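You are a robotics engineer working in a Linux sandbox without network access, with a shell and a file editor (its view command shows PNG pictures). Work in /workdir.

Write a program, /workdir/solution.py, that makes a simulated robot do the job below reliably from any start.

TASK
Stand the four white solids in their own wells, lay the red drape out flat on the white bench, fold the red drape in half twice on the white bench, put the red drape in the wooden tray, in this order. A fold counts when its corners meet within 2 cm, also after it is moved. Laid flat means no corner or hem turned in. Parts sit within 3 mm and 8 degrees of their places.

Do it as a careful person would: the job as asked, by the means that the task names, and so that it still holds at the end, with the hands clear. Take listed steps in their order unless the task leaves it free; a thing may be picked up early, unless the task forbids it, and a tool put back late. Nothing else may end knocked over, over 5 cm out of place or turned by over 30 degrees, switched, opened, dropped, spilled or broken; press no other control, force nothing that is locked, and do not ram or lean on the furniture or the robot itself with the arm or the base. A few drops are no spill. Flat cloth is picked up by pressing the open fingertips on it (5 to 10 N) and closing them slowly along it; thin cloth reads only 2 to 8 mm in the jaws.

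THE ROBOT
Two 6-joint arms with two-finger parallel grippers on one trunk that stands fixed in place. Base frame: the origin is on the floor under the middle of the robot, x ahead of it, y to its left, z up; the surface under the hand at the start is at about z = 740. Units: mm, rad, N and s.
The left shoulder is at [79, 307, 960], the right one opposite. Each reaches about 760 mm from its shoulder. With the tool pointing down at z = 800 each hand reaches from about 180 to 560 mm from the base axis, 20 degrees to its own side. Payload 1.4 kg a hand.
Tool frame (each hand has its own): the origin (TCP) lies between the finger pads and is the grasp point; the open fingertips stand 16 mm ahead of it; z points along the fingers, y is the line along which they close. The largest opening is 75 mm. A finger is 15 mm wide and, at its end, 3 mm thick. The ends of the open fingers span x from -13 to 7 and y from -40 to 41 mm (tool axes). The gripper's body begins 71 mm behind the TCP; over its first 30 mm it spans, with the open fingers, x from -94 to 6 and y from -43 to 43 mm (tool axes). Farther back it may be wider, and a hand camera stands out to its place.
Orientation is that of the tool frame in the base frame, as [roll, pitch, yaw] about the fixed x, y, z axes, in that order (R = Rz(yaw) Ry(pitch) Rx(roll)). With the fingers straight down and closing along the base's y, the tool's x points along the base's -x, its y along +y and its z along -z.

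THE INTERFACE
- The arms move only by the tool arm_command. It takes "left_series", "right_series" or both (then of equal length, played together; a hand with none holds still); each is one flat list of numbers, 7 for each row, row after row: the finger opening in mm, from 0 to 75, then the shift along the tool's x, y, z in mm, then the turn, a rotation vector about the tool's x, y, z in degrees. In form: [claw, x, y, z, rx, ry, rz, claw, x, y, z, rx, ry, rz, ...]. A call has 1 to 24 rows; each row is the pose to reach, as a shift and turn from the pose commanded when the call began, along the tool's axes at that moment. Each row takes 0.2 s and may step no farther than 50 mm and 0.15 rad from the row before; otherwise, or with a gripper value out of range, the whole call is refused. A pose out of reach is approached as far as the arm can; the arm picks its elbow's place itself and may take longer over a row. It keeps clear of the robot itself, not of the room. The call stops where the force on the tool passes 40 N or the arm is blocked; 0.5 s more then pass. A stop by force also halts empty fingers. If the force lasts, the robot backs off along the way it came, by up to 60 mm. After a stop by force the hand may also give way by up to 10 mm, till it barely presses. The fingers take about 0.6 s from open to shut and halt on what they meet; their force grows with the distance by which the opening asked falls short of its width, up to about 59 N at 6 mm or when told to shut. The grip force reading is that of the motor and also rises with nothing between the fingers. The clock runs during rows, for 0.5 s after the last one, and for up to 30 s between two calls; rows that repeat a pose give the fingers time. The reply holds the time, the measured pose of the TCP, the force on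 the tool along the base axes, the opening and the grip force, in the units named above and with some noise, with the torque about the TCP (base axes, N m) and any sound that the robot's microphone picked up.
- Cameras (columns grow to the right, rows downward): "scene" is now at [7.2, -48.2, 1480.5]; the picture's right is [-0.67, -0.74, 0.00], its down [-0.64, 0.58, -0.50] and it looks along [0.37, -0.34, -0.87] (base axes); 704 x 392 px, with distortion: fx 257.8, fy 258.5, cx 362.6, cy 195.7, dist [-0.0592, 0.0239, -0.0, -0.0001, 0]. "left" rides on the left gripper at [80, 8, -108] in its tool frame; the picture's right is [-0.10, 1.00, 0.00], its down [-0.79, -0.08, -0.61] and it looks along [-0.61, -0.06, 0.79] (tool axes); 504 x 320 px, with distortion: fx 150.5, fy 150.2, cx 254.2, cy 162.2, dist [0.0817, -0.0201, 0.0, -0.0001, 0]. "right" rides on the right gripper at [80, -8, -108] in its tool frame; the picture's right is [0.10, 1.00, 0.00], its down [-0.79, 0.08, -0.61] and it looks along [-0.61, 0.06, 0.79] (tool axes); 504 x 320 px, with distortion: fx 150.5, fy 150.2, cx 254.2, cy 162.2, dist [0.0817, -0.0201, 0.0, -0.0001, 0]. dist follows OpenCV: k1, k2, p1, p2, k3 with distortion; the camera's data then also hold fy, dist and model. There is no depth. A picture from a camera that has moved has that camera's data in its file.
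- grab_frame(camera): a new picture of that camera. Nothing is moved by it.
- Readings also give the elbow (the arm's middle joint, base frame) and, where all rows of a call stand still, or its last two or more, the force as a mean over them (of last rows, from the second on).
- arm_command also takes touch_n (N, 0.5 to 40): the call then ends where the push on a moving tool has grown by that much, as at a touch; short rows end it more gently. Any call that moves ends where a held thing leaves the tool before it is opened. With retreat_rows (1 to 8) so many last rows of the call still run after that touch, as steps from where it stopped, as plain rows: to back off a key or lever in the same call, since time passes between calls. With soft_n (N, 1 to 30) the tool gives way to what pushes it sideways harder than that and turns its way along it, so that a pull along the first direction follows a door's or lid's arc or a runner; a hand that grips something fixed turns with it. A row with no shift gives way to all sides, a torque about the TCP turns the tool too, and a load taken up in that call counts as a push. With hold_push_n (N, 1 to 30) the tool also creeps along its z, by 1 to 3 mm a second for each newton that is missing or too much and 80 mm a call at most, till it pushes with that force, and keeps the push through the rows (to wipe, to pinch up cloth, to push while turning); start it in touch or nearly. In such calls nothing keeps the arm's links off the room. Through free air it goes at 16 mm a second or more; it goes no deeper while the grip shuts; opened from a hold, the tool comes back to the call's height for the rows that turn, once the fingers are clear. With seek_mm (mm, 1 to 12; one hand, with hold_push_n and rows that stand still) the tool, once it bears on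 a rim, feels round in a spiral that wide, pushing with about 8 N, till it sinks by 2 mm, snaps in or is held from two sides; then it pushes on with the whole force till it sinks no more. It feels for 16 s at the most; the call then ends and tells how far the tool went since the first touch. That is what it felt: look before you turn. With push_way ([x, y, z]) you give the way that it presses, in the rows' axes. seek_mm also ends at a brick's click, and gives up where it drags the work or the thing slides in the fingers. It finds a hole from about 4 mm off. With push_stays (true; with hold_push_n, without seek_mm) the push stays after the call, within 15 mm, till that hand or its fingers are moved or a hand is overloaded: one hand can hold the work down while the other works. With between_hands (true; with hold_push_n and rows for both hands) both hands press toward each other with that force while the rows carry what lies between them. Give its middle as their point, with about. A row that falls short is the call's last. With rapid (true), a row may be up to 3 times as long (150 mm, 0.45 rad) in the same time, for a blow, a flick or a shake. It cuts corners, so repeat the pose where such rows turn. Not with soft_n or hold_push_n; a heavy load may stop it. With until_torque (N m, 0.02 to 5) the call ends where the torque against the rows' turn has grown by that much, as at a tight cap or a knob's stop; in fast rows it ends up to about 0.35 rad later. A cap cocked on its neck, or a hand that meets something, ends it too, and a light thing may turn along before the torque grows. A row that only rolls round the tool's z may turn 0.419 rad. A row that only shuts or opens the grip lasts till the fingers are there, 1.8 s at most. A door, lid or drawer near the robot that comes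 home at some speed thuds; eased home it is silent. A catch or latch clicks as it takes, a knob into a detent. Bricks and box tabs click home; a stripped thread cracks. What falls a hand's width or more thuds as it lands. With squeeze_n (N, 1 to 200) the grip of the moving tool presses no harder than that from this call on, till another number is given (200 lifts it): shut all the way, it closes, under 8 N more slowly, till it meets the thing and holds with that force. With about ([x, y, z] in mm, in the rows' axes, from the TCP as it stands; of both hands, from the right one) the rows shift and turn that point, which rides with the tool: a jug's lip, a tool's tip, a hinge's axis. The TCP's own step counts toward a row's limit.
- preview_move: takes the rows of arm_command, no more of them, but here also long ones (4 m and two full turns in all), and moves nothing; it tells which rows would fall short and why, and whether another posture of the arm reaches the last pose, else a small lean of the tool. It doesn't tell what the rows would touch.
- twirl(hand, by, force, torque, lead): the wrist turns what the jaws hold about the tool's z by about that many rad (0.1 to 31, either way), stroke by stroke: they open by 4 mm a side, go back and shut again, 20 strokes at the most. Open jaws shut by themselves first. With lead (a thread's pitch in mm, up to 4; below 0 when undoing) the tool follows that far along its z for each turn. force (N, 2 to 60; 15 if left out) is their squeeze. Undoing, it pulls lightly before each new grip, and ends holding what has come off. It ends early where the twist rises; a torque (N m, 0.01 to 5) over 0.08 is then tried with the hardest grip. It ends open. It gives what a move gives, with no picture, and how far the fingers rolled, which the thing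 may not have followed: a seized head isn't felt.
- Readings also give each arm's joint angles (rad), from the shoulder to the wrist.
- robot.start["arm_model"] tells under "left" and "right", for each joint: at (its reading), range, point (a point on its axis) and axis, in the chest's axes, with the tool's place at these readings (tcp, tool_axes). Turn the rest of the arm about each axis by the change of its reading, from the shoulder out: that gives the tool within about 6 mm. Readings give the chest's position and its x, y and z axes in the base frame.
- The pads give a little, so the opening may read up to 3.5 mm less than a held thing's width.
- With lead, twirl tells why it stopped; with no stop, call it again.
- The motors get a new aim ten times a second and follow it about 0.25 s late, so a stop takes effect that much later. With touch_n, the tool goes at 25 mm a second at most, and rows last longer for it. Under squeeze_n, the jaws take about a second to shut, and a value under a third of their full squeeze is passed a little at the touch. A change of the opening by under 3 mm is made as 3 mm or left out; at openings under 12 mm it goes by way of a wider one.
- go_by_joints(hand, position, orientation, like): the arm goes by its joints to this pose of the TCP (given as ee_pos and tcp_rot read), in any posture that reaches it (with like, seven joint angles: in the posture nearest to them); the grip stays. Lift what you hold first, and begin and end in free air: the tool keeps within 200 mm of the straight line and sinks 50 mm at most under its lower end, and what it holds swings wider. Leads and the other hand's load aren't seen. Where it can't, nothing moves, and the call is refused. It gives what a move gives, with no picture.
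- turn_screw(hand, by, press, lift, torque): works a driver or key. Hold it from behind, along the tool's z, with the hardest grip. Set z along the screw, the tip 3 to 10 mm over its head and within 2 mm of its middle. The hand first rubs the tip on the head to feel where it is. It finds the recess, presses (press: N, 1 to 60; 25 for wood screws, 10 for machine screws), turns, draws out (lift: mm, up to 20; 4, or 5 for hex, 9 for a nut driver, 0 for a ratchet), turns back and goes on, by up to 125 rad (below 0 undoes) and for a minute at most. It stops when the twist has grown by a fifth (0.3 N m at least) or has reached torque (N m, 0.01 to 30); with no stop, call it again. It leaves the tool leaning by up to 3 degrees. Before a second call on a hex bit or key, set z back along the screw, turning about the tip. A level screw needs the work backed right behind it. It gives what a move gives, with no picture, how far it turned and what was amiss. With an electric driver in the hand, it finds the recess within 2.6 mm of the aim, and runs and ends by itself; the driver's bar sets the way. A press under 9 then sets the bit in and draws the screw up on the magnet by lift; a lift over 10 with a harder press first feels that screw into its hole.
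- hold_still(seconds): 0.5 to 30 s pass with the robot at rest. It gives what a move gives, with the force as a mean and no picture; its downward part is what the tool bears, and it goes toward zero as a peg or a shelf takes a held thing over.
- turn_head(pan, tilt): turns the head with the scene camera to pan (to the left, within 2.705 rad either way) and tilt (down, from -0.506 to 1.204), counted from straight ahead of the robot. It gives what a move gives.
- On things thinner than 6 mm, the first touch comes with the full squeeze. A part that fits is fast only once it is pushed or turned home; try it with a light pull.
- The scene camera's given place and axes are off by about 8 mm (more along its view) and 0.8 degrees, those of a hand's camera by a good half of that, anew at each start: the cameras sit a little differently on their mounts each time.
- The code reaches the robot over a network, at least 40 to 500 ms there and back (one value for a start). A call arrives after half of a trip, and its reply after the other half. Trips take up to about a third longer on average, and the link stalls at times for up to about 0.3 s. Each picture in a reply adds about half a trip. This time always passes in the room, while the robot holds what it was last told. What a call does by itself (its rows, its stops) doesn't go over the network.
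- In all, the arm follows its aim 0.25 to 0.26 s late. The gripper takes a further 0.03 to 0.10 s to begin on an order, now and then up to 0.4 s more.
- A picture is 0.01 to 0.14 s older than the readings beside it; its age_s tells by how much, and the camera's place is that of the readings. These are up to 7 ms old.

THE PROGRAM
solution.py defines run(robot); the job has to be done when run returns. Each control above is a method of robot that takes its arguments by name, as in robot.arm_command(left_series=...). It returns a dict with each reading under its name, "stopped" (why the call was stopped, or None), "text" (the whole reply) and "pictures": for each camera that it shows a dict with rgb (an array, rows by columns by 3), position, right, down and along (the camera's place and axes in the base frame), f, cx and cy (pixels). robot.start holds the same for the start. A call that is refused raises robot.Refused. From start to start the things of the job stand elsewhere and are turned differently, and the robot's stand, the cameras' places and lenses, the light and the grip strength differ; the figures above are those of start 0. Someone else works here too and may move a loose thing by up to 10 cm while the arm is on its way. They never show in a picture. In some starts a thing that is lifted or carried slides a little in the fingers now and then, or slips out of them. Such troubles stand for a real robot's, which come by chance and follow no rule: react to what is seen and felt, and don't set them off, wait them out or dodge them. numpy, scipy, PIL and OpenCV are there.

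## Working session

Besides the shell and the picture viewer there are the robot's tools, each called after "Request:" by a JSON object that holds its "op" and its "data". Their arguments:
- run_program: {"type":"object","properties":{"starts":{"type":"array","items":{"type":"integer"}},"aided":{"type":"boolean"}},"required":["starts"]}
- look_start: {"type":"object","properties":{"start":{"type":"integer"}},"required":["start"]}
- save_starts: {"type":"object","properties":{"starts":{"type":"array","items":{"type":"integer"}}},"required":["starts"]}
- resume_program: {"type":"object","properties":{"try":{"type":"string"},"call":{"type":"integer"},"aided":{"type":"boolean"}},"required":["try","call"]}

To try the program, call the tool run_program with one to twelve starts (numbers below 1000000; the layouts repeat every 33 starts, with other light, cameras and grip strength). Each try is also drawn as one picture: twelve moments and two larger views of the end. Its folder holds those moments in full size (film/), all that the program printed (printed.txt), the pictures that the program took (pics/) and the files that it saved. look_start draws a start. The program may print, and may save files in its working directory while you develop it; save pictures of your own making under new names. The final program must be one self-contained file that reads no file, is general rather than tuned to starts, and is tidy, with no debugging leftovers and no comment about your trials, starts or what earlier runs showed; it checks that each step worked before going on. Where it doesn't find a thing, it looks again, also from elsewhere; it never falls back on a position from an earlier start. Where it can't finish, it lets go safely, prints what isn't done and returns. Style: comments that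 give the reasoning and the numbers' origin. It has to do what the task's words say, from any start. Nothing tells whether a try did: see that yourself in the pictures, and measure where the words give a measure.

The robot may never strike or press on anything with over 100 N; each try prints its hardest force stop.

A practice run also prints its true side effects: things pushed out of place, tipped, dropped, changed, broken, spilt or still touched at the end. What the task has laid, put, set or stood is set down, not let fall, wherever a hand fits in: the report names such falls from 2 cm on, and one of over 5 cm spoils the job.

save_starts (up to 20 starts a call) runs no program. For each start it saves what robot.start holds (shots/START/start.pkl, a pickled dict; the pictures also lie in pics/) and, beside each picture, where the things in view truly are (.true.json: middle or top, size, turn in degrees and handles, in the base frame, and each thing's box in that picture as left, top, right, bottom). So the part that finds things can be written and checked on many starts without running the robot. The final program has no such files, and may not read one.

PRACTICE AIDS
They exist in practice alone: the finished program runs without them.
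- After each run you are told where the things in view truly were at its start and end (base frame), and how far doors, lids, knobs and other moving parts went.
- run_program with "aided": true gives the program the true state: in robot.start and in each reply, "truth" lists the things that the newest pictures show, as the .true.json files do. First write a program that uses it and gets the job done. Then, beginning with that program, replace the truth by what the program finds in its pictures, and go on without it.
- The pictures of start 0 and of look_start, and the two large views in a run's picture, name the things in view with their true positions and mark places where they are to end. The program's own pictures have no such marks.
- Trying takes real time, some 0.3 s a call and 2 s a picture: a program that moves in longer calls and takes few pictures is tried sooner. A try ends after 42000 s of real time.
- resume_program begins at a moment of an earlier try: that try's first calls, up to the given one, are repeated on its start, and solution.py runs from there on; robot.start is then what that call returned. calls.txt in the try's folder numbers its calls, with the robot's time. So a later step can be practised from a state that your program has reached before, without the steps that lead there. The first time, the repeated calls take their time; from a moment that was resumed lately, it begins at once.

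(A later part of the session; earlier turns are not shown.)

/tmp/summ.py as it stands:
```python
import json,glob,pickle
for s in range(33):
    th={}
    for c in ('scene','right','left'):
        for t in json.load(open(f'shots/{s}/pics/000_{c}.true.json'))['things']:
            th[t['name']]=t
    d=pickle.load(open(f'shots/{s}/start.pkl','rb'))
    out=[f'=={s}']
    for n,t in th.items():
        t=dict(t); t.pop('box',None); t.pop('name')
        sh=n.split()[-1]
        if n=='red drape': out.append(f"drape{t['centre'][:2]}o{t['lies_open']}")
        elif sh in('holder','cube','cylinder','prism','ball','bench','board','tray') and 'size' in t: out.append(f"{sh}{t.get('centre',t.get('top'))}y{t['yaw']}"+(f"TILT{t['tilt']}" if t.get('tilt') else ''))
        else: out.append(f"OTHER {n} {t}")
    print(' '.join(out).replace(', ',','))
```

```bash
cd /workdir && cat src/00_head.py src/10_kin.py src/20_motion.py
```

```text
"""Seat four solids in their wells, then spread, fold and stow a drape."""
import itertools

import cv2
import numpy as np
from scipy.optimize import least_squares
from scipy.spatial.transform import Rotation

BENCH_Z = 740.0
UP = np.array([0.0, 0.0, 1.0])


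class Failed(Exception):
    """A step could not be done; the text says why."""


def rx(a):
    c, s = np.cos(a), np.sin(a)
    return np.array([[1, 0, 0], [0, c, -s], [0, s, c]])


def ry(a):
    c, s = np.cos(a), np.sin(a)
    return np.array([[c, 0, s], [0, 1, 0], [-s, 0, c]])


def rz(a):
    c, s = np.cos(a), np.sin(a)
    return np.array([[c, -s, 0], [s, c, 0], [0, 0, 1]])


def turn_matrix(vector):
    return cv2.Rodrigues(np.asarray(vector, float))[0]


def turn_vector(matrix):
    return cv2.Rodrigues(np.asarray(matrix, float))[0].ravel()


def norm(v):
    return np.linalg.norm(v, axis=-1)


def unit(v):
    v = np.asarray(v, float)
    return v / np.maximum(norm(v), 1e-9)[..., None]


def heading(v):
    return np.arctan2(v[1], v[0])


def level(angle):
    """The level unit vector with that heading."""
    return np.array([np.cos(angle), np.sin(angle), 0.0])


def wrap(angle, period=2 * np.pi):
    return (angle + period / 2) % period - period / 2


def at_height(p, z):
    return np.array([p[0], p[1], z], float)
# ---------------------------------------------------------------- kinematics
# Link lengths and ranges are those of robot.start["arm_model"] with every
# joint turned back to zero; its fixed third joint is left out.

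SIDE = {"left": -1.0, "right": 1.0}
SHOULDER = {hand: np.array([60.0, -300.0 * s, 960.0]) for hand, s in SIDE.items()}
Q_LOW = np.array([-2.583, -1.536, 0.035, -1.536, 0.035, -2.059])
Q_HIGH = np.array([3.019, 2.059, 3.054, 1.536, 3.107, 2.059])
SHOULDER_OUT, UPPER_ARM, WRIST = 20.0, 264.0, 74.0
FOREARM = np.array([-60.0, 0.0, 245.0])
HAND = np.array([44.0, 0.0, 166.3])
ELBOW_STRAIGHT = np.arctan2(-FOREARM[0], FOREARM[2])
TIP = 16.0  # the fingertips stand this far ahead of the TCP
PLATE_CENTRE, PLATE_HALF = np.array([35.0, 0.0, 883.0]), np.array([115.0, 410.0, 12.0])


def chain(hand, q):
    """A point on each joint's axis, the axes, and the tool's place and turn."""
    s = SIDE[hand]
    R = rz(s * q[0])
    across = R[:, 1]
    shoulder = SHOULDER[hand] + SHOULDER_OUT * R[:, 0]
    R = R @ ry(q[1])
    elbow = shoulder + UPPER_ARM * R[:, 2]
    R = R @ ry(q[2])
    wrist = elbow + R @ FOREARM
    R = R @ ry(q[3])
    knuckle, swing = wrist + WRIST * R[:, 2], s * R[:, 0]
    R = R @ rx(s * (q[4] - np.pi / 2)) @ rz(s * q[5])
    points = np.array([SHOULDER[hand], shoulder, elbow, wrist, knuckle, knuckle])
    axes = np.array([s * UP, across, across, across, swing, s * R[:, 2]])
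    return points, axes, knuckle + R @ HAND, R


def forward(hand, q):
    return chain(hand, q)[2:]


def jacobian(hand, q, point=None):
    """How a point of the tool (rows 0-2) and its turn (rows 3-5) follow the joints."""
    points, axes, p, _ = chain(hand, q)
    return np.vstack([np.cross(axes, (p if point is None else point) - points).T, axes.T])


def inverse(hand, p, R):
    """Elbow-up joint angles; for a pose too far out, those of the stretched arm."""
    s = SIDE[hand]
    w = p - R @ HAND - SHOULDER[hand]
    azimuth = heading(w)
    M = rz(-azimuth) @ R
    swing = np.arccos(np.clip(s * M[1, 2], -1, 1))
    pitch = np.arctan2(M[0, 2], M[2, 2]) % (2 * np.pi)
    roll = s * heading(((ry(pitch) @ rx(s * (swing - np.pi / 2))).T @ M)[:, 0])
    out = np.hypot(w[0], w[1]) - SHOULDER_OUT - WRIST * np.sin(pitch)
    up = w[2] - WRIST * np.cos(pitch)
    fore = np.hypot(FOREARM[0], FOREARM[2])
    cosine = (out ** 2 + up ** 2 - UPPER_ARM ** 2 - fore ** 2) / (2 * UPPER_ARM * fore)
    bend = np.arccos(np.clip(cosine, -1, 1))
    lift = np.arctan2(out, up) - np.arctan2(fore * np.sin(bend), UPPER_ARM + fore * np.cos(bend))
    elbow = bend + ELBOW_STRAIGHT
    return np.array([s * azimuth, lift, elbow, pitch - lift - elbow, swing, roll])


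def leeway(q):
    """Radians left to the nearest joint stop, stretched elbow or wrist singularity."""
    return min((q - Q_LOW).min(), (Q_HIGH - q).min(),
               0.5 * (q[2] - ELBOW_STRAIGHT - 0.15), 1.25 - abs(q[4] - np.pi / 2))


def tool_turn(yaw, lean=0.0):
    """Fingers down and closing across the heading yaw, their tips leaning toward it."""
    return rz(yaw) @ ry(np.pi - lean)


def hand_balls(claw):
    """Balls (x, y, z, radius in the tool frame) that cover fingers, body and camera."""
    finger = [(2, 1, 11, 4), (-1, 2, 2, 6), (-5, 3, -10, 10), (-12, 6, -25, 16),
              (-20, 9, -45, 24), (-25, 12, -70, 26)]
    balls = [(x, s * (claw / 2 + y), z, r) for x, y, z, r in finger for s in (-1, 1)]
    balls += [(x, y, -94, 27) for x in (-70, -20) for y in (-20, 20)]
    return np.array(balls + [(40, 0, -128, 14), (88, 0, -118, 26), (-44, 0, -150, 40)], float)


def plate_gap(centres, radii):
    """Clearance of balls from the plate that carries the arms, as the scene camera shows it."""
    outside = np.maximum(abs(centres - PLATE_CENTRE) - PLATE_HALF, 0)
    return (norm(outside) - radii).min()
# -------------------------------------------------------------------- motion

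# The joints are springs (N m per rad) with dry friction: each comes to rest
# short of its aim by DEAD_BAND, half the width of its hysteresis loop.
STIFFNESS = np.array([80.0, 80.0, 80.0, 10.0, 10.0, 10.0])
DEAD_BAND = np.radians([0.33, 1.15, 0.9, 0.65, 0.5, 0.5])
# Behind the motor, each link trails by the play of its gear.
GEAR_PLAY = np.radians([0.16, 0.05, 0.03, 0.07, 0.08, 0.1])
ROW_MM, ROW_RAD, CALL_ROWS = 48.0, 0.145, 24  # just inside arm_command's limits
OPEN = 75.0
OPEN_HAND = hand_balls(OPEN)
CLEAR_Z = BENCH_Z + 115  # a hand above this passes over everything on the bench


class Arm:
    """One arm: what it was told, what it reads, and how its readings err."""

    def __init__(self, hand, reading):
        self.hand = hand
        self.offset = np.zeros(6)  # true joint angles less the read ones
        self.drag = np.zeros(6)    # the way that each joint last moved, -1 to 1
        self.update(reading)
        self.told = self.read      # the pose that the next rows count from
        self.aim = self.q          # the true joint angles that are aimed at
        self.push = np.zeros(3)    # the force that the tool is asked to exert
        self.claw = OPEN

    def update(self, reading):
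        turn = Rotation.from_euler("xyz", reading[self.hand + "_tcp_rot"]).as_matrix()
        self.read = (np.array(reading[self.hand + "_ee_pos"], float), turn)
        self.width = float(reading[self.hand + "_width"])
        self.force = np.array(reading[self.hand + "_contact_force"], float)

    @property
    def q(self):
        return inverse(self.hand, *self.read) + self.offset - GEAR_PLAY * self.drag

    @property
    def pose(self):
        return forward(self.hand, self.q)

    @property
    def goal(self):
        return forward(self.hand, self.aim)

    def leeway(self, p, R):
        """Like leeway(q), less for a pose out of reach or near the robot's plate."""
        q = inverse(self.hand, p, R)
        short = norm(forward(self.hand, q)[0] - p) if q[2] <= ELBOW_STRAIGHT else 0.0
        gap = plate_gap(p + OPEN_HAND[:, :3] @ R.T, OPEN_HAND[:, 3])
        return min(leeway(q) - short / 100, (gap - 5) / 100)

    def line(self, p, R=None, step=30.0, rows=1, start=None):
        """Joint rows that take the tool along a straight line."""
        p0, R0 = start or self.goal
        turn = turn_vector(R0.T @ (R0 if R is None else R))
        n = int(np.ceil(max(rows, norm(p - p0) / step, norm(turn) * 280 / step)))
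        return [inverse(self.hand, p0 + t * (p - p0), R0 @ turn_matrix(t * turn))
                for t in np.arange(1, n + 1) / n]

    def swing(self, p, R, floor=CLEAR_Z, step=40.0):
        """Joint rows to a pose: by the joints, lifted wherever the hand would dip under floor."""
        def lifted(q):
            place, turn = forward(self.hand, q)
            centres = place + OPEN_HAND[:, :3] @ turn.T
            rise = max(0.0, floor - (centres[:, 2] - OPEN_HAND[:, 3]).min())
            while plate_gap(centres + rise * UP, OPEN_HAND[:, 3]) < 10:
                rise += 10
            return inverse(self.hand, place + rise * UP, turn)

        end = inverse(self.hand, p, R)
        knots = np.array([self.aim, *map(lifted, np.linspace(self.aim, end, 25)), end])
        poses = [forward(self.hand, q) for q in knots]
        way = np.cumsum([0] + [max(norm(b[0] - a[0]), 300 * norm(turn_vector(a[1].T @ b[1])), 1e-3)
                               for a, b in zip(poses, poses[1:])])
        stops = np.linspace(0, way[-1], int(np.ceil(way[-1] / step)) + 1)[1:]
        return list(np.array([np.interp(stops, way, k) for k in knots.T]).T)

    def order(self, q, push):
        """The pose to command so that the joints come to q and the tool exerts push."""
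        self.drag = np.clip(self.drag + (q - self.aim) / 0.002, -1, 1)
        self.aim, self.push = q, push
        points, _, p, _ = chain(self.hand, q)
        band = DEAD_BAND.copy()
        # The shoulder's friction grows with its load, so with the wrist's reach.
        band[1] *= 0.35 + 0.65 * norm((points[3] - points[1])[:2]) / 380
        spring = jacobian(self.hand, q)[:3].T @ push / 1000 / STIFFNESS
        told = q - self.offset + self.drag * (band + GEAR_PLAY) + spring
        told[2] = max(told[2], ELBOW_STRAIGHT + 0.1)
        return forward(self.hand, np.clip(told, Q_LOW + 0.02, Q_HIGH - 0.02))


class Rig:
    """The robot with its two arms."""

    def __init__(self, robot):
        self.robot = robot
        self.left, self.right = self.arms = [Arm(hand, robot.start) for hand in SIDE]
        self.reply = robot.start

    def note(self, reply):
        self.reply = reply
        for arm in self.arms:
            arm.update(reply)

    def wait(self, seconds):
        self.note(self.robot.hold_still(seconds=seconds))

    def play(self, paths, claw=None, push=(0, 0, 0), rest=2, **options):
        """Run joint rows ({arm: rows}) while the opening and the push ramp to new values.

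        The wrists need two rows of rest to catch up. False if a call was stopped.
        """
        n = max(len(path) for path in paths.values())
        tracks = {}
        for arm, path in paths.items():
            claw0, push0 = arm.claw, arm.push
            claw1 = claw0 if claw is None else claw
            knots = np.array([arm.aim] + list(path))
            tracks[arm] = [(*arm.told, claw0)]
            for t in np.arange(1, n + 1) / n:
                q = np.array([np.interp(t, np.linspace(0, 1, len(knots)), k) for k in knots.T])
                pose = arm.order(q, push0 + t * (np.asarray(push) - push0))
                tracks[arm].append((*pose, claw0 + t * (claw1 - claw0)))
        rows = {arm: [] for arm in tracks}
        for i in range(n):
            steps = {arm: (t[i + 1][0] - t[i][0], turn_vector(t[i][1].T @ t[i + 1][1]))
                     for arm, t in tracks.items()}
            parts = max(1, *(int(np.ceil(max(norm(shift) / ROW_MM, norm(turn) / ROW_RAD)))
                             for shift, turn in steps.values()))
            for arm, (shift, turn) in steps.items():
                p, R, _ = tracks[arm][i]
                rows[arm] += [(p + t * shift, R @ turn_matrix(t * turn), tracks[arm][i + 1][2])
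                              for t in np.arange(1, parts + 1) / parts]
        for series in rows.values():
            series += series[-1:] * rest
        for first in range(0, len(series), CALL_ROWS):
            if not self.send({a: r[first:first + CALL_ROWS] for a, r in rows.items()}, options):
                return False
        return True

    def send(self, rows, options):
        series = {}
        for arm, poses in rows.items():
            p0, R0 = arm.told
            series[arm.hand + "_series"] = [
                float(x) for p, R, claw in poses
                for x in (claw, *(R0.T @ (p - p0)), *np.degrees(turn_vector(R0.T @ R)))]
        self.note(self.robot.arm_command(**series, **options))
        stopped = self.reply["stopped"]
        for arm, poses in rows.items():
            arm.told, arm.claw = poses[-1][:2], poses[-1][2]
        if stopped:
            print("A move was stopped:", stopped)
            for arm in rows:
                self.resync(arm)
        return not stopped

    def resync(self, arm, rise=0.0):
        """Make the commanded pose known again by commanding one in the base frame."""
        p, R = arm.read
        p = p + rise * UP
        try:
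            self.note(self.robot.go_by_joints(
                hand=arm.hand, position=p.tolist(),
                orientation=Rotation.from_matrix(R).as_euler("xyz").tolist(),
                like=list(self.reply[arm.hand + "_joint angles"])))
        except self.robot.Refused as refusal:
            print("The commanded pose is taken from the reading:", refusal)
        arm.told, arm.aim = (p, R), inverse(arm.hand, p, R) + arm.offset
        arm.drag, arm.push = np.zeros(6), np.zeros(3)

    def move(self, arm, p, R=None, step=30.0, **options):
        return self.play({arm: arm.line(p, R, step)}, **options)

    def stay(self, arms, rows, **options):
        """Rows in which only the opening or the push changes."""
        return self.play({arm: [arm.aim] * rows for arm in arms}, **options)

    def travel(self, arm, p, R, floor=CLEAR_Z, **options):
        return self.play({arm: arm.swing(p, R, floor)}, **options)

    def park(self, arms, azimuth=100.0):
        """Swing arms, folded short, to their own sides, out of the scene camera's way."""
        paths = {}
        for arm in arms:
            yaw = -SIDE[arm.hand] * np.radians(azimuth)
            paths[arm] = arm.swing(SHOULDER[arm.hand] + 210 * level(yaw) + 20 * UP, tool_turn(yaw))
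        return self.play(paths)
```

```bash
cd /workdir && cat src/x_cloth1.py src/x_run.py old/vis0.py; cat tools/b.sh tools/mont.py
```

```text
import time
def truth(r): return {t["name"]: t for t in r["truth"]}
def snap(rig, tag, cams=("scene",)):
    for c in cams: r = rig.robot.grab_frame(camera=c)
    d = truth(r).get("red drape")
    print(tag, "t", rig.reply["t"], "real %.0f" % (time.time() - T0), d and (d["own_corners"], d["lies_open"], d["top_z"]), [(a.pose[0].round().tolist(), a.width) for a in rig.arms])
    return d and np.array(d["own_corners"])
def best_turn(arm, p, yaws, leans=np.arange(0, 0.8, 0.1)):
    c = [(min(arm.leeway(p, tool_turn(y, l)), arm.leeway(p + 60 * UP, tool_turn(y, l)), 0.2) - 0.2 * abs(l), y, l) for y in yaws for l in leans]
    s, y, l = max(c); print("turn", s, y, l)
    return tool_turn(y, l)
def pinch(rig, arm, xy, R, claw=36):
    tip = at_height(xy, BENCH_Z + 1) - R[:, 2] * TIP
    rig.move(arm, at_height(tip, 900), R, claw=claw, rest=0)
    rig.move(arm, tip + 25 * UP, R, rest=0)
    rig.move(arm, tip - 1 * UP, R, step=5)
    print(" before", (arm.pose[0] - tip).round(1), arm.force)
    rig.stay([arm], 3, push=-4 * UP)
    print(" pressed", (arm.pose[0] - tip).round(1), np.degrees(arm.q - arm.aim).round(1), arm.force)
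    rig.robot.grab_frame(camera=arm.hand)
    rig.stay([arm], 12, push=-4 * UP, claw=0)
    print(" shut", (arm.pose[0] - tip).round(1), arm.width, arm.force)
    rig.robot.grab_frame(camera=arm.hand)
    rig.move(arm, tip + 40 * UP, step=10)
    rig.robot.grab_frame(camera=arm.hand)
def both(rig, pl, pr, Rl=None, Rr=None, step=30, **kw):
    a = rig.left.line(np.array(pl, float), Rl, step); b = rig.right.line(np.array(pr, float), Rr, step)
    print("  leeway %.2f %.2f" % (min(map(leeway, a)), min(map(leeway, b))))
    return rig.play({rig.left: a, rig.right: b}, **kw)
T0 = time.time()

_log = open("log.txt", "w")
def print(*a):
    _log.write(" ".join(map(str, a)).replace(".0,", ",").replace(".0]", "]") + "\n"); _log.flush()
def begin(robot):
    rig = Rig(robot)
    for a in rig.arms:
        a.claw = 0.0 if a.width < 15 else a.width
        rig.resync(a)
    return rig, rig.left, rig.right
import pickle
def viewpoint(arm, target, distance, turn, slant=0.0, lean0=-0.15):
    best = None
    for k in (1, 0.7, 0.4, 0):
        yaw = heading(target - SHOULDER[arm.hand]) + k * turn
        az = heading(target - SHOULDER[arm.hand])
        for lean in np.arange(lean0, 1.0, 0.08):
            R = rz(az) @ ry(-lean) @ rx(k * slant) @ rz(-az) @ tool_turn(yaw)
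            p = target - R @ (distance * unit([-0.2, 0, 1]) + [80, 0, -108])
            if arm.leeway(p, R) > 0.08 and p[2] > CLEAR_Z + TIP:
                return p, R
def run(robot):
    rig, L, R = begin(robot)
    out = []
    def shot(cam):
        r = robot.grab_frame(camera=cam); pic = r["pictures"][cam]
        arm = {"left": L, "right": R}.get(cam)
        if arm: rig.wait(0.5)
        out.append(dict(cam=cam, pic=pic, drag=arm and arm.drag.copy(), read=arm and arm.read, truth=truth(r)))
        return truth(r)
    rig.play({L: L.swing(SHOULDER["left"] + 210 * level(1.9) + 20 * UP, tool_turn(1.9)), R: R.swing(SHOULDER["right"] + 210 * level(-2.3) + 20 * UP, tool_turn(-2.3))})
    th = shot("scene")
    hc = np.array(th["wooden holder"]["centre"]); tc = np.array(th["wooden tray"]["centre"])
    bc = np.array(th["parts board"]["centre"]) if "parts board" in th else np.mean([th[n]["centre"] for n in ("white cube", "white six-sided prism")], 0)
    bc[2] = 770
    tc[0] = max(tc[0], 260)
    for arm, plan in ((R, [(tc, 330, -0.9, 0), (tc, 330, 0.9, 0), (tc, 300, 0, 0.4), ((tc + hc) / 2, 350, -1.0, 0), (hc, 480 if hc[1] > 100 else 280, 0, 0)]),
                      (L, [(bc, 330, 0, 0), (bc, 270, 0.9, 0.4), (bc, 270, -0.9, -0.4), (hc, 280 if hc[1] > 100 else 350, -1.0, 0), (hc, 260 if hc[1] > 100 else 350, 1.0, 0)])):
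        for v in plan:
            pose = viewpoint(arm, *v)
            if pose is None: print("no viewpoint", arm.hand, v); continue
            rig.travel(arm, *pose, rest=3)
            print(arm.hand, pose[0].round(), (arm.pose[0] - pose[0]).round(1))
            shot(arm.hand)
        rig.park([arm])
    pickle.dump((robot.start, out), open("survey.pkl", "wb"))

from scipy import ndimage
from scipy.optimize import least_squares

class View:
    def __init__(self, pic):
        self.rgb = np.asarray(pic["rgb"])
        self.p = np.array(pic["position"], float)
        self.R = Rot.from_matrix(np.array([pic["right"], pic["down"], pic["along"]], float).T).as_matrix()
        self.K = np.array([[pic["f"], 0, pic["cx"]], [0, pic["fy"], pic["cy"]], [0, 0, 1.0]])
        self.dist = np.array(pic["dist"], float)
        self.log = np.log(cv2.GaussianBlur(self.rgb.astype(np.float32), (0, 0), 0.7) + 10)
    def project(self, P, p=None, R=None):
        c = (P - (self.p if p is None else p)) @ (self.R if R is None else R)
        x = c[..., :2] / np.maximum(c[..., 2:], 1)
        r2 = np.minimum((x * x).sum(-1, keepdims=True), 4.0)
        x = x * (1 + self.dist[0] * r2 + self.dist[1] * r2 * r2)
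        return x * [self.K[0, 0], self.K[1, 1]] + self.K[:2, 2]
    def rays(self, uv):
        xd = (np.asarray(uv, float) - self.K[:2, 2]) / [self.K[0, 0], self.K[1, 1]]
        x = xd
        for _ in range(12):
            r2 = np.minimum((x * x).sum(-1, keepdims=True), 4.0)
            x = xd / (1 + self.dist[0] * r2 + self.dist[1] * r2 * r2)
        d = np.concatenate([x, np.ones_like(x[..., :1])], -1) @ self.R.T
        return d / np.linalg.norm(d, axis=-1, keepdims=True)
    def on_plane(self, uv, z):
        d = self.rays(uv)
        return self.p + d * (z - self.p[2]) / d[..., 2:]
def sample(img, uv):
    u = uv.reshape(-1, uv.shape[-2], 2).astype(np.float32)
    o = cv2.remap(img, u[..., 0], u[..., 1], cv2.INTER_LINEAR, borderMode=cv2.BORDER_REPLICATE)
    return o.reshape(uv.shape[:-1] + img.shape[2:])
#!/bin/bash
# b.sh [extra files]: concatenates src/NN_*.py and the extras into solution.py
cd /workdir; python3 - "$@" <<'P'
import sys,glob
fs=sorted(glob.glob('src/[0-9]*.py'))+['src/'+a for a in sys.argv[1:]]
s='\n\n\n'.join(open(f).read().strip('\n') for f in fs)+'\n'
compile(s,'solution.py','exec');open('solution.py','w').write(s);print(len(s.splitlines()),'lines')
P
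date
#!/usr/bin/env python3
"""mont.py out cols scale files... : a labelled montage"""
import sys,cv2,numpy as np,os
def mont(ims,cols,scale=1.0,labels=None):
    out=[]
    H=max(i.shape[0] for i in ims);W=max(i.shape[1] for i in ims)
    for k,im in enumerate(ims):
        if im.ndim==2: im=cv2.cvtColor(im,cv2.COLOR_GRAY2BGR)
        c=np.zeros((H,W,3),np.uint8);c[:im.shape[0],:im.shape[1]]=im
        if scale!=1: c=cv2.resize(c,None,fx=scale,fy=scale,interpolation=cv2.INTER_CUBIC if scale>1 else cv2.INTER_AREA)
        if labels: cv2.putText(c,labels[k],(4,14),0,0.45,(0,0,0),3);cv2.putText(c,labels[k],(4,14),0,0.45,(0,255,0),1)
        out.append(c)
    while len(out)%cols: out.append(np.zeros_like(out[0]))
    return np.vstack([np.hstack(out[i:i+cols]) for i in range(0,len(out),cols)])
if __name__=='__main__':
    fs=sys.argv[4:]
    cv2.imwrite(sys.argv[1],mont([cv2.imread(f) for f in fs],int(sys.argv[2]),float(sys.argv[3]),[f.replace('runs/','').replace('pics/','')[-34:] for f in fs]))
```

```bash
cd /workdir && ls shots/1 shots/1/pics && cat shots/1/pics/000_scene.true.json | head -c 5000; echo; cat old/a2.py old/a3.py old/a4.py; python3 old/summ.py | cut -c1-230
```

```text
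shots/1:
pics
start.pkl

shots/1/pics:
000_left.json
000_left.png
000_left.true.json
000_right.json
000_right.png
000_right.true.json
000_scene.json
000_scene.png
000_scene.true.json
{"time_s": 0.0, "things": [{"name": "wooden holder", "centre": [511.0, 524.0, 752.0], "size": [150.0, 150.0, 24.0], "yaw": 50.0, "tilt": 0, "foot_top_z": [740.0, 764.0], "box": [208, 109, 270, 163]}, {"name": "white cube", "centre": [234.0, 455.0, 770.0], "size": [44.0, 44.0, 44.0], "yaw": -93.0, "tilt": 0, "foot_top_z": [748.0, 792.0], "box": [211, 201, 238, 224]}, {"name": "white cylinder", "centre": [388.0, 456.0, 764.0], "size": [48.0, 48.0, 70.0], "yaw": -86.0, "tilt": 90, "foot_top_z": [730.0, 797.0], "box": [232, 153, 255, 181]}, {"name": "white six-sided prism", "centre": [321.0, 588.0, 776.0], "size": [51.0, 44.0, 62.0], "yaw": -102.0, "tilt": 14, "foot_top_z": [739.0, 813.0], "box": [180, 166, 208, 190]}, {"name": "white ball", "centre": [238.0, 539.0, 774.0], "size": [48.0, 48.0, 48.0], "yaw": -93.0, "tilt": 0, "foot_top_z": [750.0, 798.0], "box": [189, 197, 208, 214]}, {"name": "red drape", "centre": [443.0, 166.0, 758.0], "corners": [[356.0, 99.0, 745.0], [497.0, 45.0, 747.0], [508.0, 243.0, 756.0], [377.0, 268.0, 745.0]], "top_z": 811.0, "own_corners": [[483.0, 195.0, 740.0], [377.0, 268.0, 745.0], [440.0, 133.0, 741.0], [558.0, 116.0, 741.0]], "lies_open": 0.23, "box": [302, 140, 370, 196]}, {"name": "drape tray", "top": [326.0, -211.0, 745.0], "size": [270.0, 270.0], "yaw": -95.0}, {"name": "parts board", "centre": [276.0, 494.0, 747.0], "size": [160.0, 150.0, 14.0], "yaw": -93.0, "tilt": 0, "foot_top_z": [740.0, 754.0], "box": [187, 174, 256, 229]}, {"name": "wooden tray", "centre": [326.0, -211.0, 754.0], "size": [280.0, 280.0, 28.0], "yaw": -95.0, "tilt": 0, "foot_top_z":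 [740.0, 768.0], "box": [402, 167, 506, 278]}]}
exec(open('/workdir/old/kin0.py').read());exec(open('/workdir/old/vis0.py').read())
import pickle,sys
sys.path.insert(0,'tools')
from mont import mont
np.set_printoptions(precision=2,suppress=True,linewidth=150)
def sil(v,th):
    H=th['wooden holder'];c=np.array(H['centre']);Rh=rz(np.radians(H['yaw']))
    m=((v.log[...,0]-v.log[...,2])>0.6)&((v.log[...,1]-v.log[...,2])>0.33)
    m=cv2.morphologyEx(m.astype(np.uint8),cv2.MORPH_OPEN,np.ones((5,5)))
    n,lab,st,ce=cv2.connectedComponentsWithStats(m)
    u=v.project(c);k=1+np.argmin(np.linalg.norm(ce[1:]-u,axis=1)+1e3*(st[1:,4]<500))
    if st[k,1]<2: return None
    pts=cv2.findContours((lab==k).astype(np.uint8),cv2.RETR_EXTERNAL,cv2.CHAIN_APPROX_NONE)[0][0][::3,0].astype(float)
    C=c+np.array([[x,y,z] for x in(-75,75) for y in(-75,75) for z in(-12,12)])@Rh.T
    def res(x):
        uv=v.project(C,v.p+x[:3],Rot.from_rotvec(x[3:]/100).as_matrix()@v.R)
        h=uv[cv2.convexHull(uv.astype(np.float32),returnPoints=False)[:,0]]
        e=np.roll(h,-1,0)-h;nn=np.stack([e[:,1],-e[:,0]],1)/np.linalg.norm(e,axis=1)[:,None]
        return np.r_[((pts[:,None]-h)*nn).sum(-1).max(1),x*0.02]
    x=least_squares(res,np.zeros(6)).x
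    x=least_squares(res,x,loss='cauchy').x
    return x
if __name__=='__main__':
  ims=[]
  for s in (3,34,40,45):
    th,scene,log=pickle.load(open(f'runs/005_start{s}/cal.pkl','rb'))
    H=th['wooden holder'];c=np.array(H['centre']);Rh=rz(np.radians(H['yaw']))
    g=np.stack(np.meshgrid(np.arange(-85,85,1/3),-np.arange(-85,85,1/3),[12]),-1)[:,:,0]@Rh.T+c
    acc=[];X=[]
    for l in log:
        v=View(l['pic']);x=sil(v,th)
        if x is None: continue
        X.append(x)
        if np.linalg.norm(v.p-c)<330: acc.append(sample(v.rgb,v.project(g,v.p+x[:3],Rot.from_rotvec(x[3:]/100).as_matrix()@v.R)))
    X=np.array(X)*[1,1,1,.573,.573,.573];print(s,len(X),np.median(X,0),X.std(0))
    ims.append(np.median(acc,0).astype(np.uint8)[...,::-1])
  cv2.imwrite('v/a.jpg',mont(ims,4))
import sys; sys.path.insert(0,'/tmp')
from a2 import *
def poly(n,flat,k,phase):
    P=[];T=[]
    for i in range(n):
        a=phase+2*np.pi*i/n;nn=np.array([np.cos(a),np.sin(a),0]);t=np.array([-nn[1],nn[0],0])
        for s in (np.arange(k)+.5)/k-.5:
            P.append(nn*flat/2+t*s*0.9*flat*np.tan(np.pi/n));T.append(t)
    return np.array(P),np.array(T)
def model(g):
    o,dc,dh,ds,db=g
    parts=[(poly(36,dc,1,0),[-o,o,12]),(poly(6,dh,6,np.pi/2),[o,o,12]),(poly(4,ds,9,0),[-o,-o,12]),(poly(24,db,1,0),[o,-o,12]),(poly(4,150,24,0),[0,0,12])]
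    return np.vstack([p[0]+c for p,c in parts]),np.vstack([p[1] for p,c in parts])
def match(v,P,T,p,R,reach):
    uv=v.project(P,p,R);t=v.project(P+T,p,R)-uv;n=np.stack([t[:,1],-t[:,0]],1);n/=np.linalg.norm(n,axis=1)[:,None]
    s=np.arange(-reach-1,reach+1.01,0.5)
    pr=sample(v.f,uv[:,None]+s[:,None]*n[:,None])
    g=np.maximum(-(pr[:,2:]-pr[:,:-2]).mean(-1),0);s=s[1:-1]
    k=1+np.argmax(((g[:,1:-1]>=g[:,2:])&(g[:,1:-1]>=g[:,:-2]))*g[:,1:-1]*np.exp(-(s[1:-1]/reach)**2),1);i=np.arange(len(k))
    a,b,c=g[i,k-1],g[i,k],g[i,k+1]
    d=s[k]+0.25*np.clip((c-a)/np.maximum(2*b-a-c,1e-3),-1,1)
    ok=(b>2.5)&(b>=a)&(b>=c)&(uv[:,1]>4)&(uv[:,1]<145)
    return uv+d[:,None]*n,n,ok
g0=np.array([38,50,46,46,34.]);OUT={}
for s in (3,34,40,45):
    th,scene,log=pickle.load(open(f'runs/005_start{s}/cal.pkl','rb'))
    H=th['wooden holder'];c=np.array(H['centre']);Rh=rz(np.radians(H['yaw']))
    G=[];out=[]
    for i,l in enumerate(log):
        v=View(l['pic']);v.f=cv2.GaussianBlur(v.rgb.astype(np.float32),(0,0),0.6);x=sil(v,th)
        if x is None: continue
        P,T=model(g0);P=P@Rh.T+c;T=T@Rh.T
        vis=np.ones(len(P),bool);N=np.cross(T,[0,0,1]);vis[-96:]=((v.p-P)*N).sum(1)[-96:]<-15
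        pose=lambda x:(v.p+x[:3],Rot.from_rotvec(x[3:6]/100).as_matrix()@v.R)
        for reach in (6,5,4,3,2,2):
            m,n,ok=match(v,P,T,*pose(x),reach);ok&=vis
            r=least_squares(lambda x:((v.project(P,*pose(x))-m)*n).sum(1)[ok],x,loss='cauchy',f_scale=reach/6);x=r.x
        inl=(abs(r.fun)<0.5).sum()/vis.sum()
        if inl<0.6: continue
        out.append((i,x,m[ok],n[ok],((P-c)@Rh)[ok]))
        if np.linalg.norm(v.p-c)<280:
            r=least_squares(lambda x:((v.project(model(x[6:])[0]@Rh.T+c,*pose(x))-m)*n).sum(1)[ok],np.r_[x,g0],loss='cauchy',f_scale=.3);G.append(r.x[6:])
    X=np.array([o[1] for o in out])*[1,1,1,.573,.573,.573];print(s,len(X),np.median(X,0),X.std(0),len(G),np.median(G,0) if G else '')
    OUT[s]=out
pickle.dump(OUT,open('/tmp/fits.pkl','wb'))
import sys; sys.path.insert(0,'/tmp')
from a2 import *
OUT=pickle.load(open('/tmp/fits.pkl','rb'))
def frames(hand,q):
    s = SIDE[hand];J=[];M=[]
    p=np.array([60, -300 * s, CHEST_Z]);R = rz(s * q[0]);J.append((p,s*R[:,2])); p = p + R @ [20, 0, 0]
    J.append((p,R[:,1]));R = R @ ry(q[1]);M.append((1.3,p+R@[0,0,132])); p = p + R @ [0, 0, 264]
    J.append((p,R[:,1]));R = R @ ry(q[2]);M.append((0.9,p+R@[-54,0,122])); p = p + R @ [-60, 0, 245]
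    J.append((p,R[:,1]));R = R @ ry(q[3]);M.append((0.46,p+R@[-54,0,58])); p = p + R @ [0, 0, 74]
    J.append((p,s*R[:,0]));R = R @ rx(s * (q[4] - np.pi / 2));M.append((0.37,p+R@[0,0,4]));J.append((p,s*R[:,2]));R=R@ rz(s * q[5]);M.append((0.7,p+R@[10,0,85]))
    tau=np.array([sum(np.cross(c-J[j][0],[0,0,-9.81*m])@J[j][1] for m,c in M[max(j-1,0):])/1000 for j in range(6)])
    return tau
for s in (3,34,40,45):
    th,scene,log=pickle.load(open(f'runs/005_start{s}/cal.pkl','rb'))
    H=th['wooden holder'];c=np.array(H['centre']);h=log[0]['h']
    D=[]
    for i,x,m,n,P in OUT[s]:
        l=log[i];v=View(l['pic']);p,R=l['read'];d=pickle.load(open('shots/0/start.pkl','rb'));v0=View(d['pictures'][h]);p0=np.array(d[h+'_ee_pos']);R0=Rot.from_euler('xyz',d[h+'_tcp_rot']).as_matrix();R=v.R@(R0.T@v0.R).T;p=v.p-R@R0.T@(v0.p-p0)
        q=ik(h,p,R)
        D.append((v,q,R.T@(v.p-p),R.T@v.R,m,n,P,frames(h,q),np.tanh((l['qc']-q)/0.005),x))
    if s in(3,40):print('mount',np.mean([d[2] for d in D],0),np.std([d[2] for d in D],0),np.degrees(np.std([Rot.from_matrix(d[3]).as_rotvec() for d in D],0)))
    for name,use in (('off',[1,0,0,0,0]),('off+flex',[1,1,0,0,0]),('+flex+play',[1,1,1,0,0]),('+flex+dir',[1,1,0,1,0])):
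        def res(x,ret=False):
            o=[];E=[]
            for v,q,mp,mR,m,n,P,tau,dr,xx in D:
                dq=x[:6]+use[1]*x[15:21]*tau+use[2]*x[21:27]*np.tanh(tau/0.1)+use[3]*x[27:33]*dr+use[4]*x[33:39]*(q-D[0][1])
                p,R=fk(h,q+np.radians(dq))
                cp=p+R@(mp+x[6:9]);cR=R@Rot.from_rotvec(np.radians(x[9:12])).as_matrix()@mR
                W=P@rz(np.radians(H['yaw']+x[14])).T+c+[x[12],x[13],0]
                o.append(((v.project(W,cp,cR)-m)*n).sum(1))
            if ret: return o
            return np.concatenate(o+[x[:6]/3,x[6:9]/3,x[9:12]/.4,x[12:15]/.3,x[15:]/2])
        r=least_squares(res,np.zeros(39),max_nfev=8);r=least_squares(res,r.x,loss='soft_l1',f_scale=0.5,max_nfev=8);x=r.x
        print(s,name,'res %.3f'%np.mean([np.mean(abs(o)) for o in res(x,1)]),'off',x[:6],'mount',x[6:12],*[x[15+6*k:21+6*k] for k in range(4) if use[k+1]])
    print('free',np.mean([np.mean(abs(((v.project(P@rz(np.radians(H['yaw'])).T+c,v.p+x[:3],Rot.from_rotvec(x[3:6]/100).as_matrix()@v.R)-m)*n).sum(1))) for v,q,mp,mR,m,n,P,tau,dr,x in D]))
==0 holder[661.0,-84.0,752.0]y-14.0 cube[446.0,107.0,770.0]y-65.0 cylinder[517.0,72.0,783.0]y-159.0 prism[587.0,165.0,779.0]y-21.0 ball[507.0,202.0,774.0]y-136.0 drape[317.0,-185.0]o0.23 bench[450.0,-252.0,740.0]y45.0 board[504.0,
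==1 holder[511.0,524.0,752.0]y50.0 cube[234.0,455.0,770.0]y-93.0 cylinder[388.0,456.0,764.0]y-86.0TILT90 prism[321.0,588.0,776.0]y-102.0TILT14 ball[238.0,539.0,774.0]y-93.0 drape[443.0,166.0]o0.23 tray[326.0,-211.0,745.0]y-95.0 bo
==2 holder[477.0,643.0,752.0]y172.0 cube[232.0,491.0,770.0]y-103.0 cylinder[347.0,537.0,780.0]y-168.0TILT15 prism[307.0,627.0,776.0]y104.0TILT15 ball[220.0,584.0,774.0]y-98.0 drape[452.0,211.0]o0.22 bench[496.0,240.0,740.0]y90.0 t
==3 holder[518.0,488.0,752.0]y123.0 cube[228.0,381.0,770.0]y-77.0 cylinder[336.0,376.0,783.0]y109.0 prism[278.0,503.0,779.0]y-68.0 ball[209.0,463.0,774.0]y-77.0 drape[380.0,122.0]o0.25 bench[496.0,140.0,740.0]y90.0 tray[343.0,-281
==4 holder[675.0,-124.0,752.0]y-144.0 cube[500.0,125.0,770.0]y-140.0 cylinder[552.0,65.0,783.0]y-140.0 prism[616.0,119.0,779.0]y-140.0 ball[564.0,180.0,774.0]y-140.0 drape[442.0,-210.0]o0.24 bench[485.0,-287.0,740.0]y45.0 tray[97.
==5 holder[525.0,409.0,752.0]y157.0 cube[226.0,429.0,770.0]y-84.0 cylinder[306.0,437.0,783.0]y-84.0 prism[318.0,531.0,779.0]y-72.0 ball[217.0,512.0,774.0]y-84.0 drape[380.0,161.0]o0.23 bench[496.0,140.0,740.0]y90.0 tray[319.0,-105
==6 holder[494.0,431.0,752.0]y-25.0 cube[221.0,424.0,770.0]y-101.0 cylinder[289.0,375.0,783.0]y150.0 prism[345.0,509.0,779.0]y170.0 ball[238.0,506.0,774.0]y-101.0 drape[393.0,151.0]o0.22 bench[496.0,140.0,740.0]y90.0 tray[375.0,-1
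==7 holder[627.0,-114.0,752.0]y38.0 cube[450.0,145.0,770.0]y-162.0 cylinder[475.0,69.0,783.0]y-162.0 prism[555.0,95.0,779.0]y-162.0 ball[530.0,171.0,774.0]y-162.0 drape[311.0,-259.0]o0.24 bench[414.0,-287.0,740.0]y45.0 tray[82.0,-
==8 holder[496.0,481.0,752.0]y59.0 cube[223.0,565.0,770.0]y-101.0 cylinder[326.0,507.0,783.0]y50.0 prism[317.0,632.0,779.0]y-101.0 ball[239.0,647.0,774.0]y-101.0 drape[423.0,198.0]o0.2 tray[358.0,-39.0,745.0]y-81.0 tray[358.0,-39.
==9 holder[477.0,417.0,752.0]y-177.0 cube[301.0,442.0,770.0]y-180.0 cylinder[270.0,332.0,764.0]y174.0TILT90 prism[282.0,503.0,779.0]y-89.0 ball[202.0,502.0,774.0]y-89.0 drape[388.0,149.0]o0.22 bench[496.0,140.0,740.0]y90.0 tray[37
==10 holder[518.0,482.0,752.0]y-74.0 cube[252.0,510.0,770.0]y-114.0 cylinder[325.0,478.0,783.0]y-114.0 prism[331.0,599.0,779.0]y-84.0 ball[183.0,595.0,764.0]y-114.0 drape[355.0,187.0]o0.24 bench[496.0,190.0,740.0]y90.0 tray[387.0,
==11 holder[488.0,548.0,752.0]y-85.0 cube[242.0,462.0,768.0]y-160.0TILT14 cylinder[314.0,492.0,783.0]y-144.0 prism[353.0,572.0,776.0]y12.0TILT15 ball[222.0,594.0,774.0]y-88.0 drape[423.0,275.0]o0.21 bench[496.0,240.0,740.0]y90.0 t
==12 holder[694.0,-7.0,752.0]y-88.0 cube[471.0,70.0,770.0]y42.0 cylinder[548.0,86.0,783.0]y43.0 prism[617.0,148.0,776.0]y62.0TILT17 ball[525.0,169.0,774.0]y-136.0 drape[408.0,-255.0]o0.25 bench[485.0,-287.0,740.0]y45.0 tray[138.0,
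==13 holder[520.0,469.0,752.0]y-16.0 cube[220.0,420.0,770.0]y-90.0 cylinder[300.0,421.0,783.0]y-90.0 prism[321.0,556.0,776.0]y-94.0TILT16 ball[219.0,504.0,774.0]y-90.0 drape[450.0,168.0]o0.24 tray[337.0,-213.0,745.0]y-81.0 board[2
==14 holder[497.0,415.0,752.0]y-136.0 cube[238.0,416.0,770.0]y-89.0 cylinder[307.0,362.0,780.0]y14.0TILT15 prism[333.0,531.0,779.0]y101.0 ball[236.0,500.0,774.0]y-89.0 drape[458.0,135.0]o0.21 tray[330.0,-174.0,745.0]y-79.0 board[2
==15 holder[507.0,439.0,752.0]y53.0 cube[227.0,448.0,770.0]y-78.0 cylinder[305.0,464.0,783.0]y-78.0 prism[288.0,546.0,779.0]y-78.0 ball[210.0,530.0,774.0]y-78.0 drape[419.0,212.0]o0.22 tray[359.0,-166.0,745.0]y-107.0 tray[359.0,-1
==16 holder[631.0,-21.0,752.0]y172.0 cube[394.0,101.0,770.0]y-137.0 cylinder[422.0,34.0,783.0]y-104.0 prism[490.0,91.0,779.0]y-134.0 ball[455.0,159.0,774.0]y-137.0 drape[338.0,-218.0]o0.25 bench[414.0,-287.0,740.0]y45.0 board[452.
==17 holder[519.0,490.0,752.0]y-80.0 cube[237.0,444.0,770.0]y-16.0 cylinder[310.0,382.0,780.0]y-139.0TILT15 prism[355.0,456.0,776.0]y164.0TILT13 ball[346.0,527.0,772.0]y-108.0 drape[449.0,74.0]o0.21 bench[496.0,140.0,740.0]y90.0 t
==18 holder[511.0,462.0,752.0]y-76.0 cube[238.0,426.0,770.0]y-97.0 cylinder[315.0,430.0,783.0]y41.0 prism[346.0,511.0,779.0]y51.0 ball[191.0,599.0,764.0]y53.0 drape[382.0,139.0]o0.22 bench[496.0,190.0,740.0]y90.0 tray[371.0,-126.0
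==19 holder[459.0,532.0,752.0]y-99.0 cube[215.0,409.0,770.0]y-93.0 cylinder[295.0,404.0,783.0]y-93.0 prism[299.0,508.0,779.0]y129.0 ball[220.0,493.0,774.0]y-93.0 drape[421.0,164.0]o0.22 bench[496.0,140.0,740.0]y90.0 tray[342.0,-14
==20 holder[631.0,-84.0,752.0]y132.0 cube[442.0,113.0,770.0]y-123.0 cylinder[521.0,65.0,783.0]y-149.0 prism[581.0,191.0,775.0]y76.0TILT13 ball[487.0,184.0,774.0]y-123.0 drape[388.0,-148.0]o0.23 bench[450.0,-252.0,740.0]y45.0 tray[
==21 holder[526.0,472.0,752.0]y-5.0 cube[250.0,425.0,770.0]y-76.0 cylinder[328.0,444.0,783.0]y-76.0 prism[300.0,514.0,779.0]y-121.0 ball[230.0,506.0,774.0]y-76.0 drape[376.0,95.0]o0.23 bench[496.0,140.0,740.0]y90.0 tray[385.0,-135
==22 holder[509.0,375.0,752.0]y46.0 cube[259.0,423.0,770.0]y-74.0 cylinder[346.0,413.0,783.0]y-16.0 prism[315.0,492.0,779.0]y1.0 ball[216.0,537.0,772.0]y27.0 drape[343.0,108.0]o0.2 bench[496.0,140.0,740.0]y90.0 tray[378.0,-130.0,7
==23 holder[517.0,447.0,752.0]y69.0 cube[240.0,467.0,770.0]y-31.0 cylinder[323.0,466.0,783.0]y-126.0 prism[340.0,559.0,779.0]y-58.0 ball[235.0,555.0,774.0]y-98.0 drape[447.0,237.0]o0.25 bench[496.0,190.0,740.0]y90.0 tray[411.0,-21
==24 holder[662.0,-125.0,752.0]y-28.0 cube[512.0,66.0,770.0]y73.0 cylinder[580.0,27.0,783.0]y-96.0 prism[602.0,104.0,779.0]y-24.0 ball[491.0,-37.0,764.0]y113.0 drape[409.0,-275.0]o0.23 bench[450.0,-323.0,740.0]y45.0 tray[93.0,-464
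==25 holder[505.0,603.0,752.0]y-71.0 cube[228.0,540.0,770.0]y-98.0 cylinder[324.0,528.0,783.0]y-11.0 prism[328.0,617.0,779.0]y-44.0 ball[239.0,623.0,774.0]y-98.0 drape[363.0,263.0]o0.22 bench[496.0,240.0,740.0]y90.0 tray[343.0,-56
==26 holder[496.0,465.0,752.0]y37.0 cube[216.0,437.0,770.0]y-90.0 cylinder[281.0,382.0,780.0]y-80.0TILT15 prism[324.0,530.0,779.0]y24.0 ball[243.0,544.0,772.0]y99.0 drape[384.0,79.0]o0.27 bench[496.0,140.0,740.0]y90.0 tray[307.0,-
==27 holder[492.0,620.0,752.0]y-178.0 cube[268.0,480.0,770.0]y-72.0 cylinder[348.0,473.0,783.0]y-85.0 prism[323.0,639.0,777.0]y-28.0TILT18 ball[223.0,642.0,764.0]y-3.0 drape[432.0,277.0]o0.24 bench[496.0,240.0,740.0]y90.0 tray[358
==28 holder[498.0,574.0,752.0]y113.0 cube[210.0,527.0,770.0]y-96.0 cylinder[292.0,491.0,783.0]y-55.0 prism[298.0,639.0,779.0]y33.0 ball[219.0,610.0,774.0]y-96.0 drape[466.0,222.0]o0.22 tray[325.0,-75.0,745.0]y-89.0 board[254.0,564
==29 holder[514.0,439.0,752.0]y97.0 cube[220.0,383.0,770.0]y-83.0 cylinder[300.0,415.0,783.0]y70.0 prism[287.0,520.0,779.0]y4.0 ball[209.0,504.0,774.0]y-93.0 drape[389.0,144.0]o0.23 bench[496.0,140.0,740.0]y90.0 tray[384.0,-134.0,
==30 holder[551.0,-160.0,752.0]y-169.0 cube[384.0,70.0,770.0]y-134.0 cylinder[426.0,-7.0,783.0]y73.0 prism[500.0,75.0,779.0]y-134.0 ball[442.0,131.0,774.0]y-134.0 drape[341.0,-213.0]o0.21 bench[379.0,-322.0,740.0]y45.0 tray[26.0,-
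==31 holder[516.0,392.0,752.0]y34.0 cube[209.0,425.0,770.0]y-90.0 cylinder[288.0,409.0,783.0]y-105.0 prism[275.0,517.0,779.0]y13.0 ball[208.0,509.0,774.0]y-90.0 drape[417.0,179.0]o0.26 bench[496.0,140.0,740.0]y90.0 tray[397.0,-151
==32 holder[523.0,378.0,752.0]y64.0 cube[263.0,403.0,770.0]y-81.0 cylinder[402.0,421.0,764.0]y93.0TILT90 prism[287.0,518.0,779.0]y-104.0 ball[199.0,544.0,772.0]y17.0 drape[367.0,82.0]o0.23 bench[496.0,140.0,740.0]y90.0 tray[327.0,
```

```bash
cd /workdir && python3 tools/mont.py v/a.png 2 1.3 shots/1/pics/000_scene.png shots/0/pics/000_scene.png shots/3/pics/000_scene.png shots/12/pics/000_scene.png
```

```text
(no output)
```

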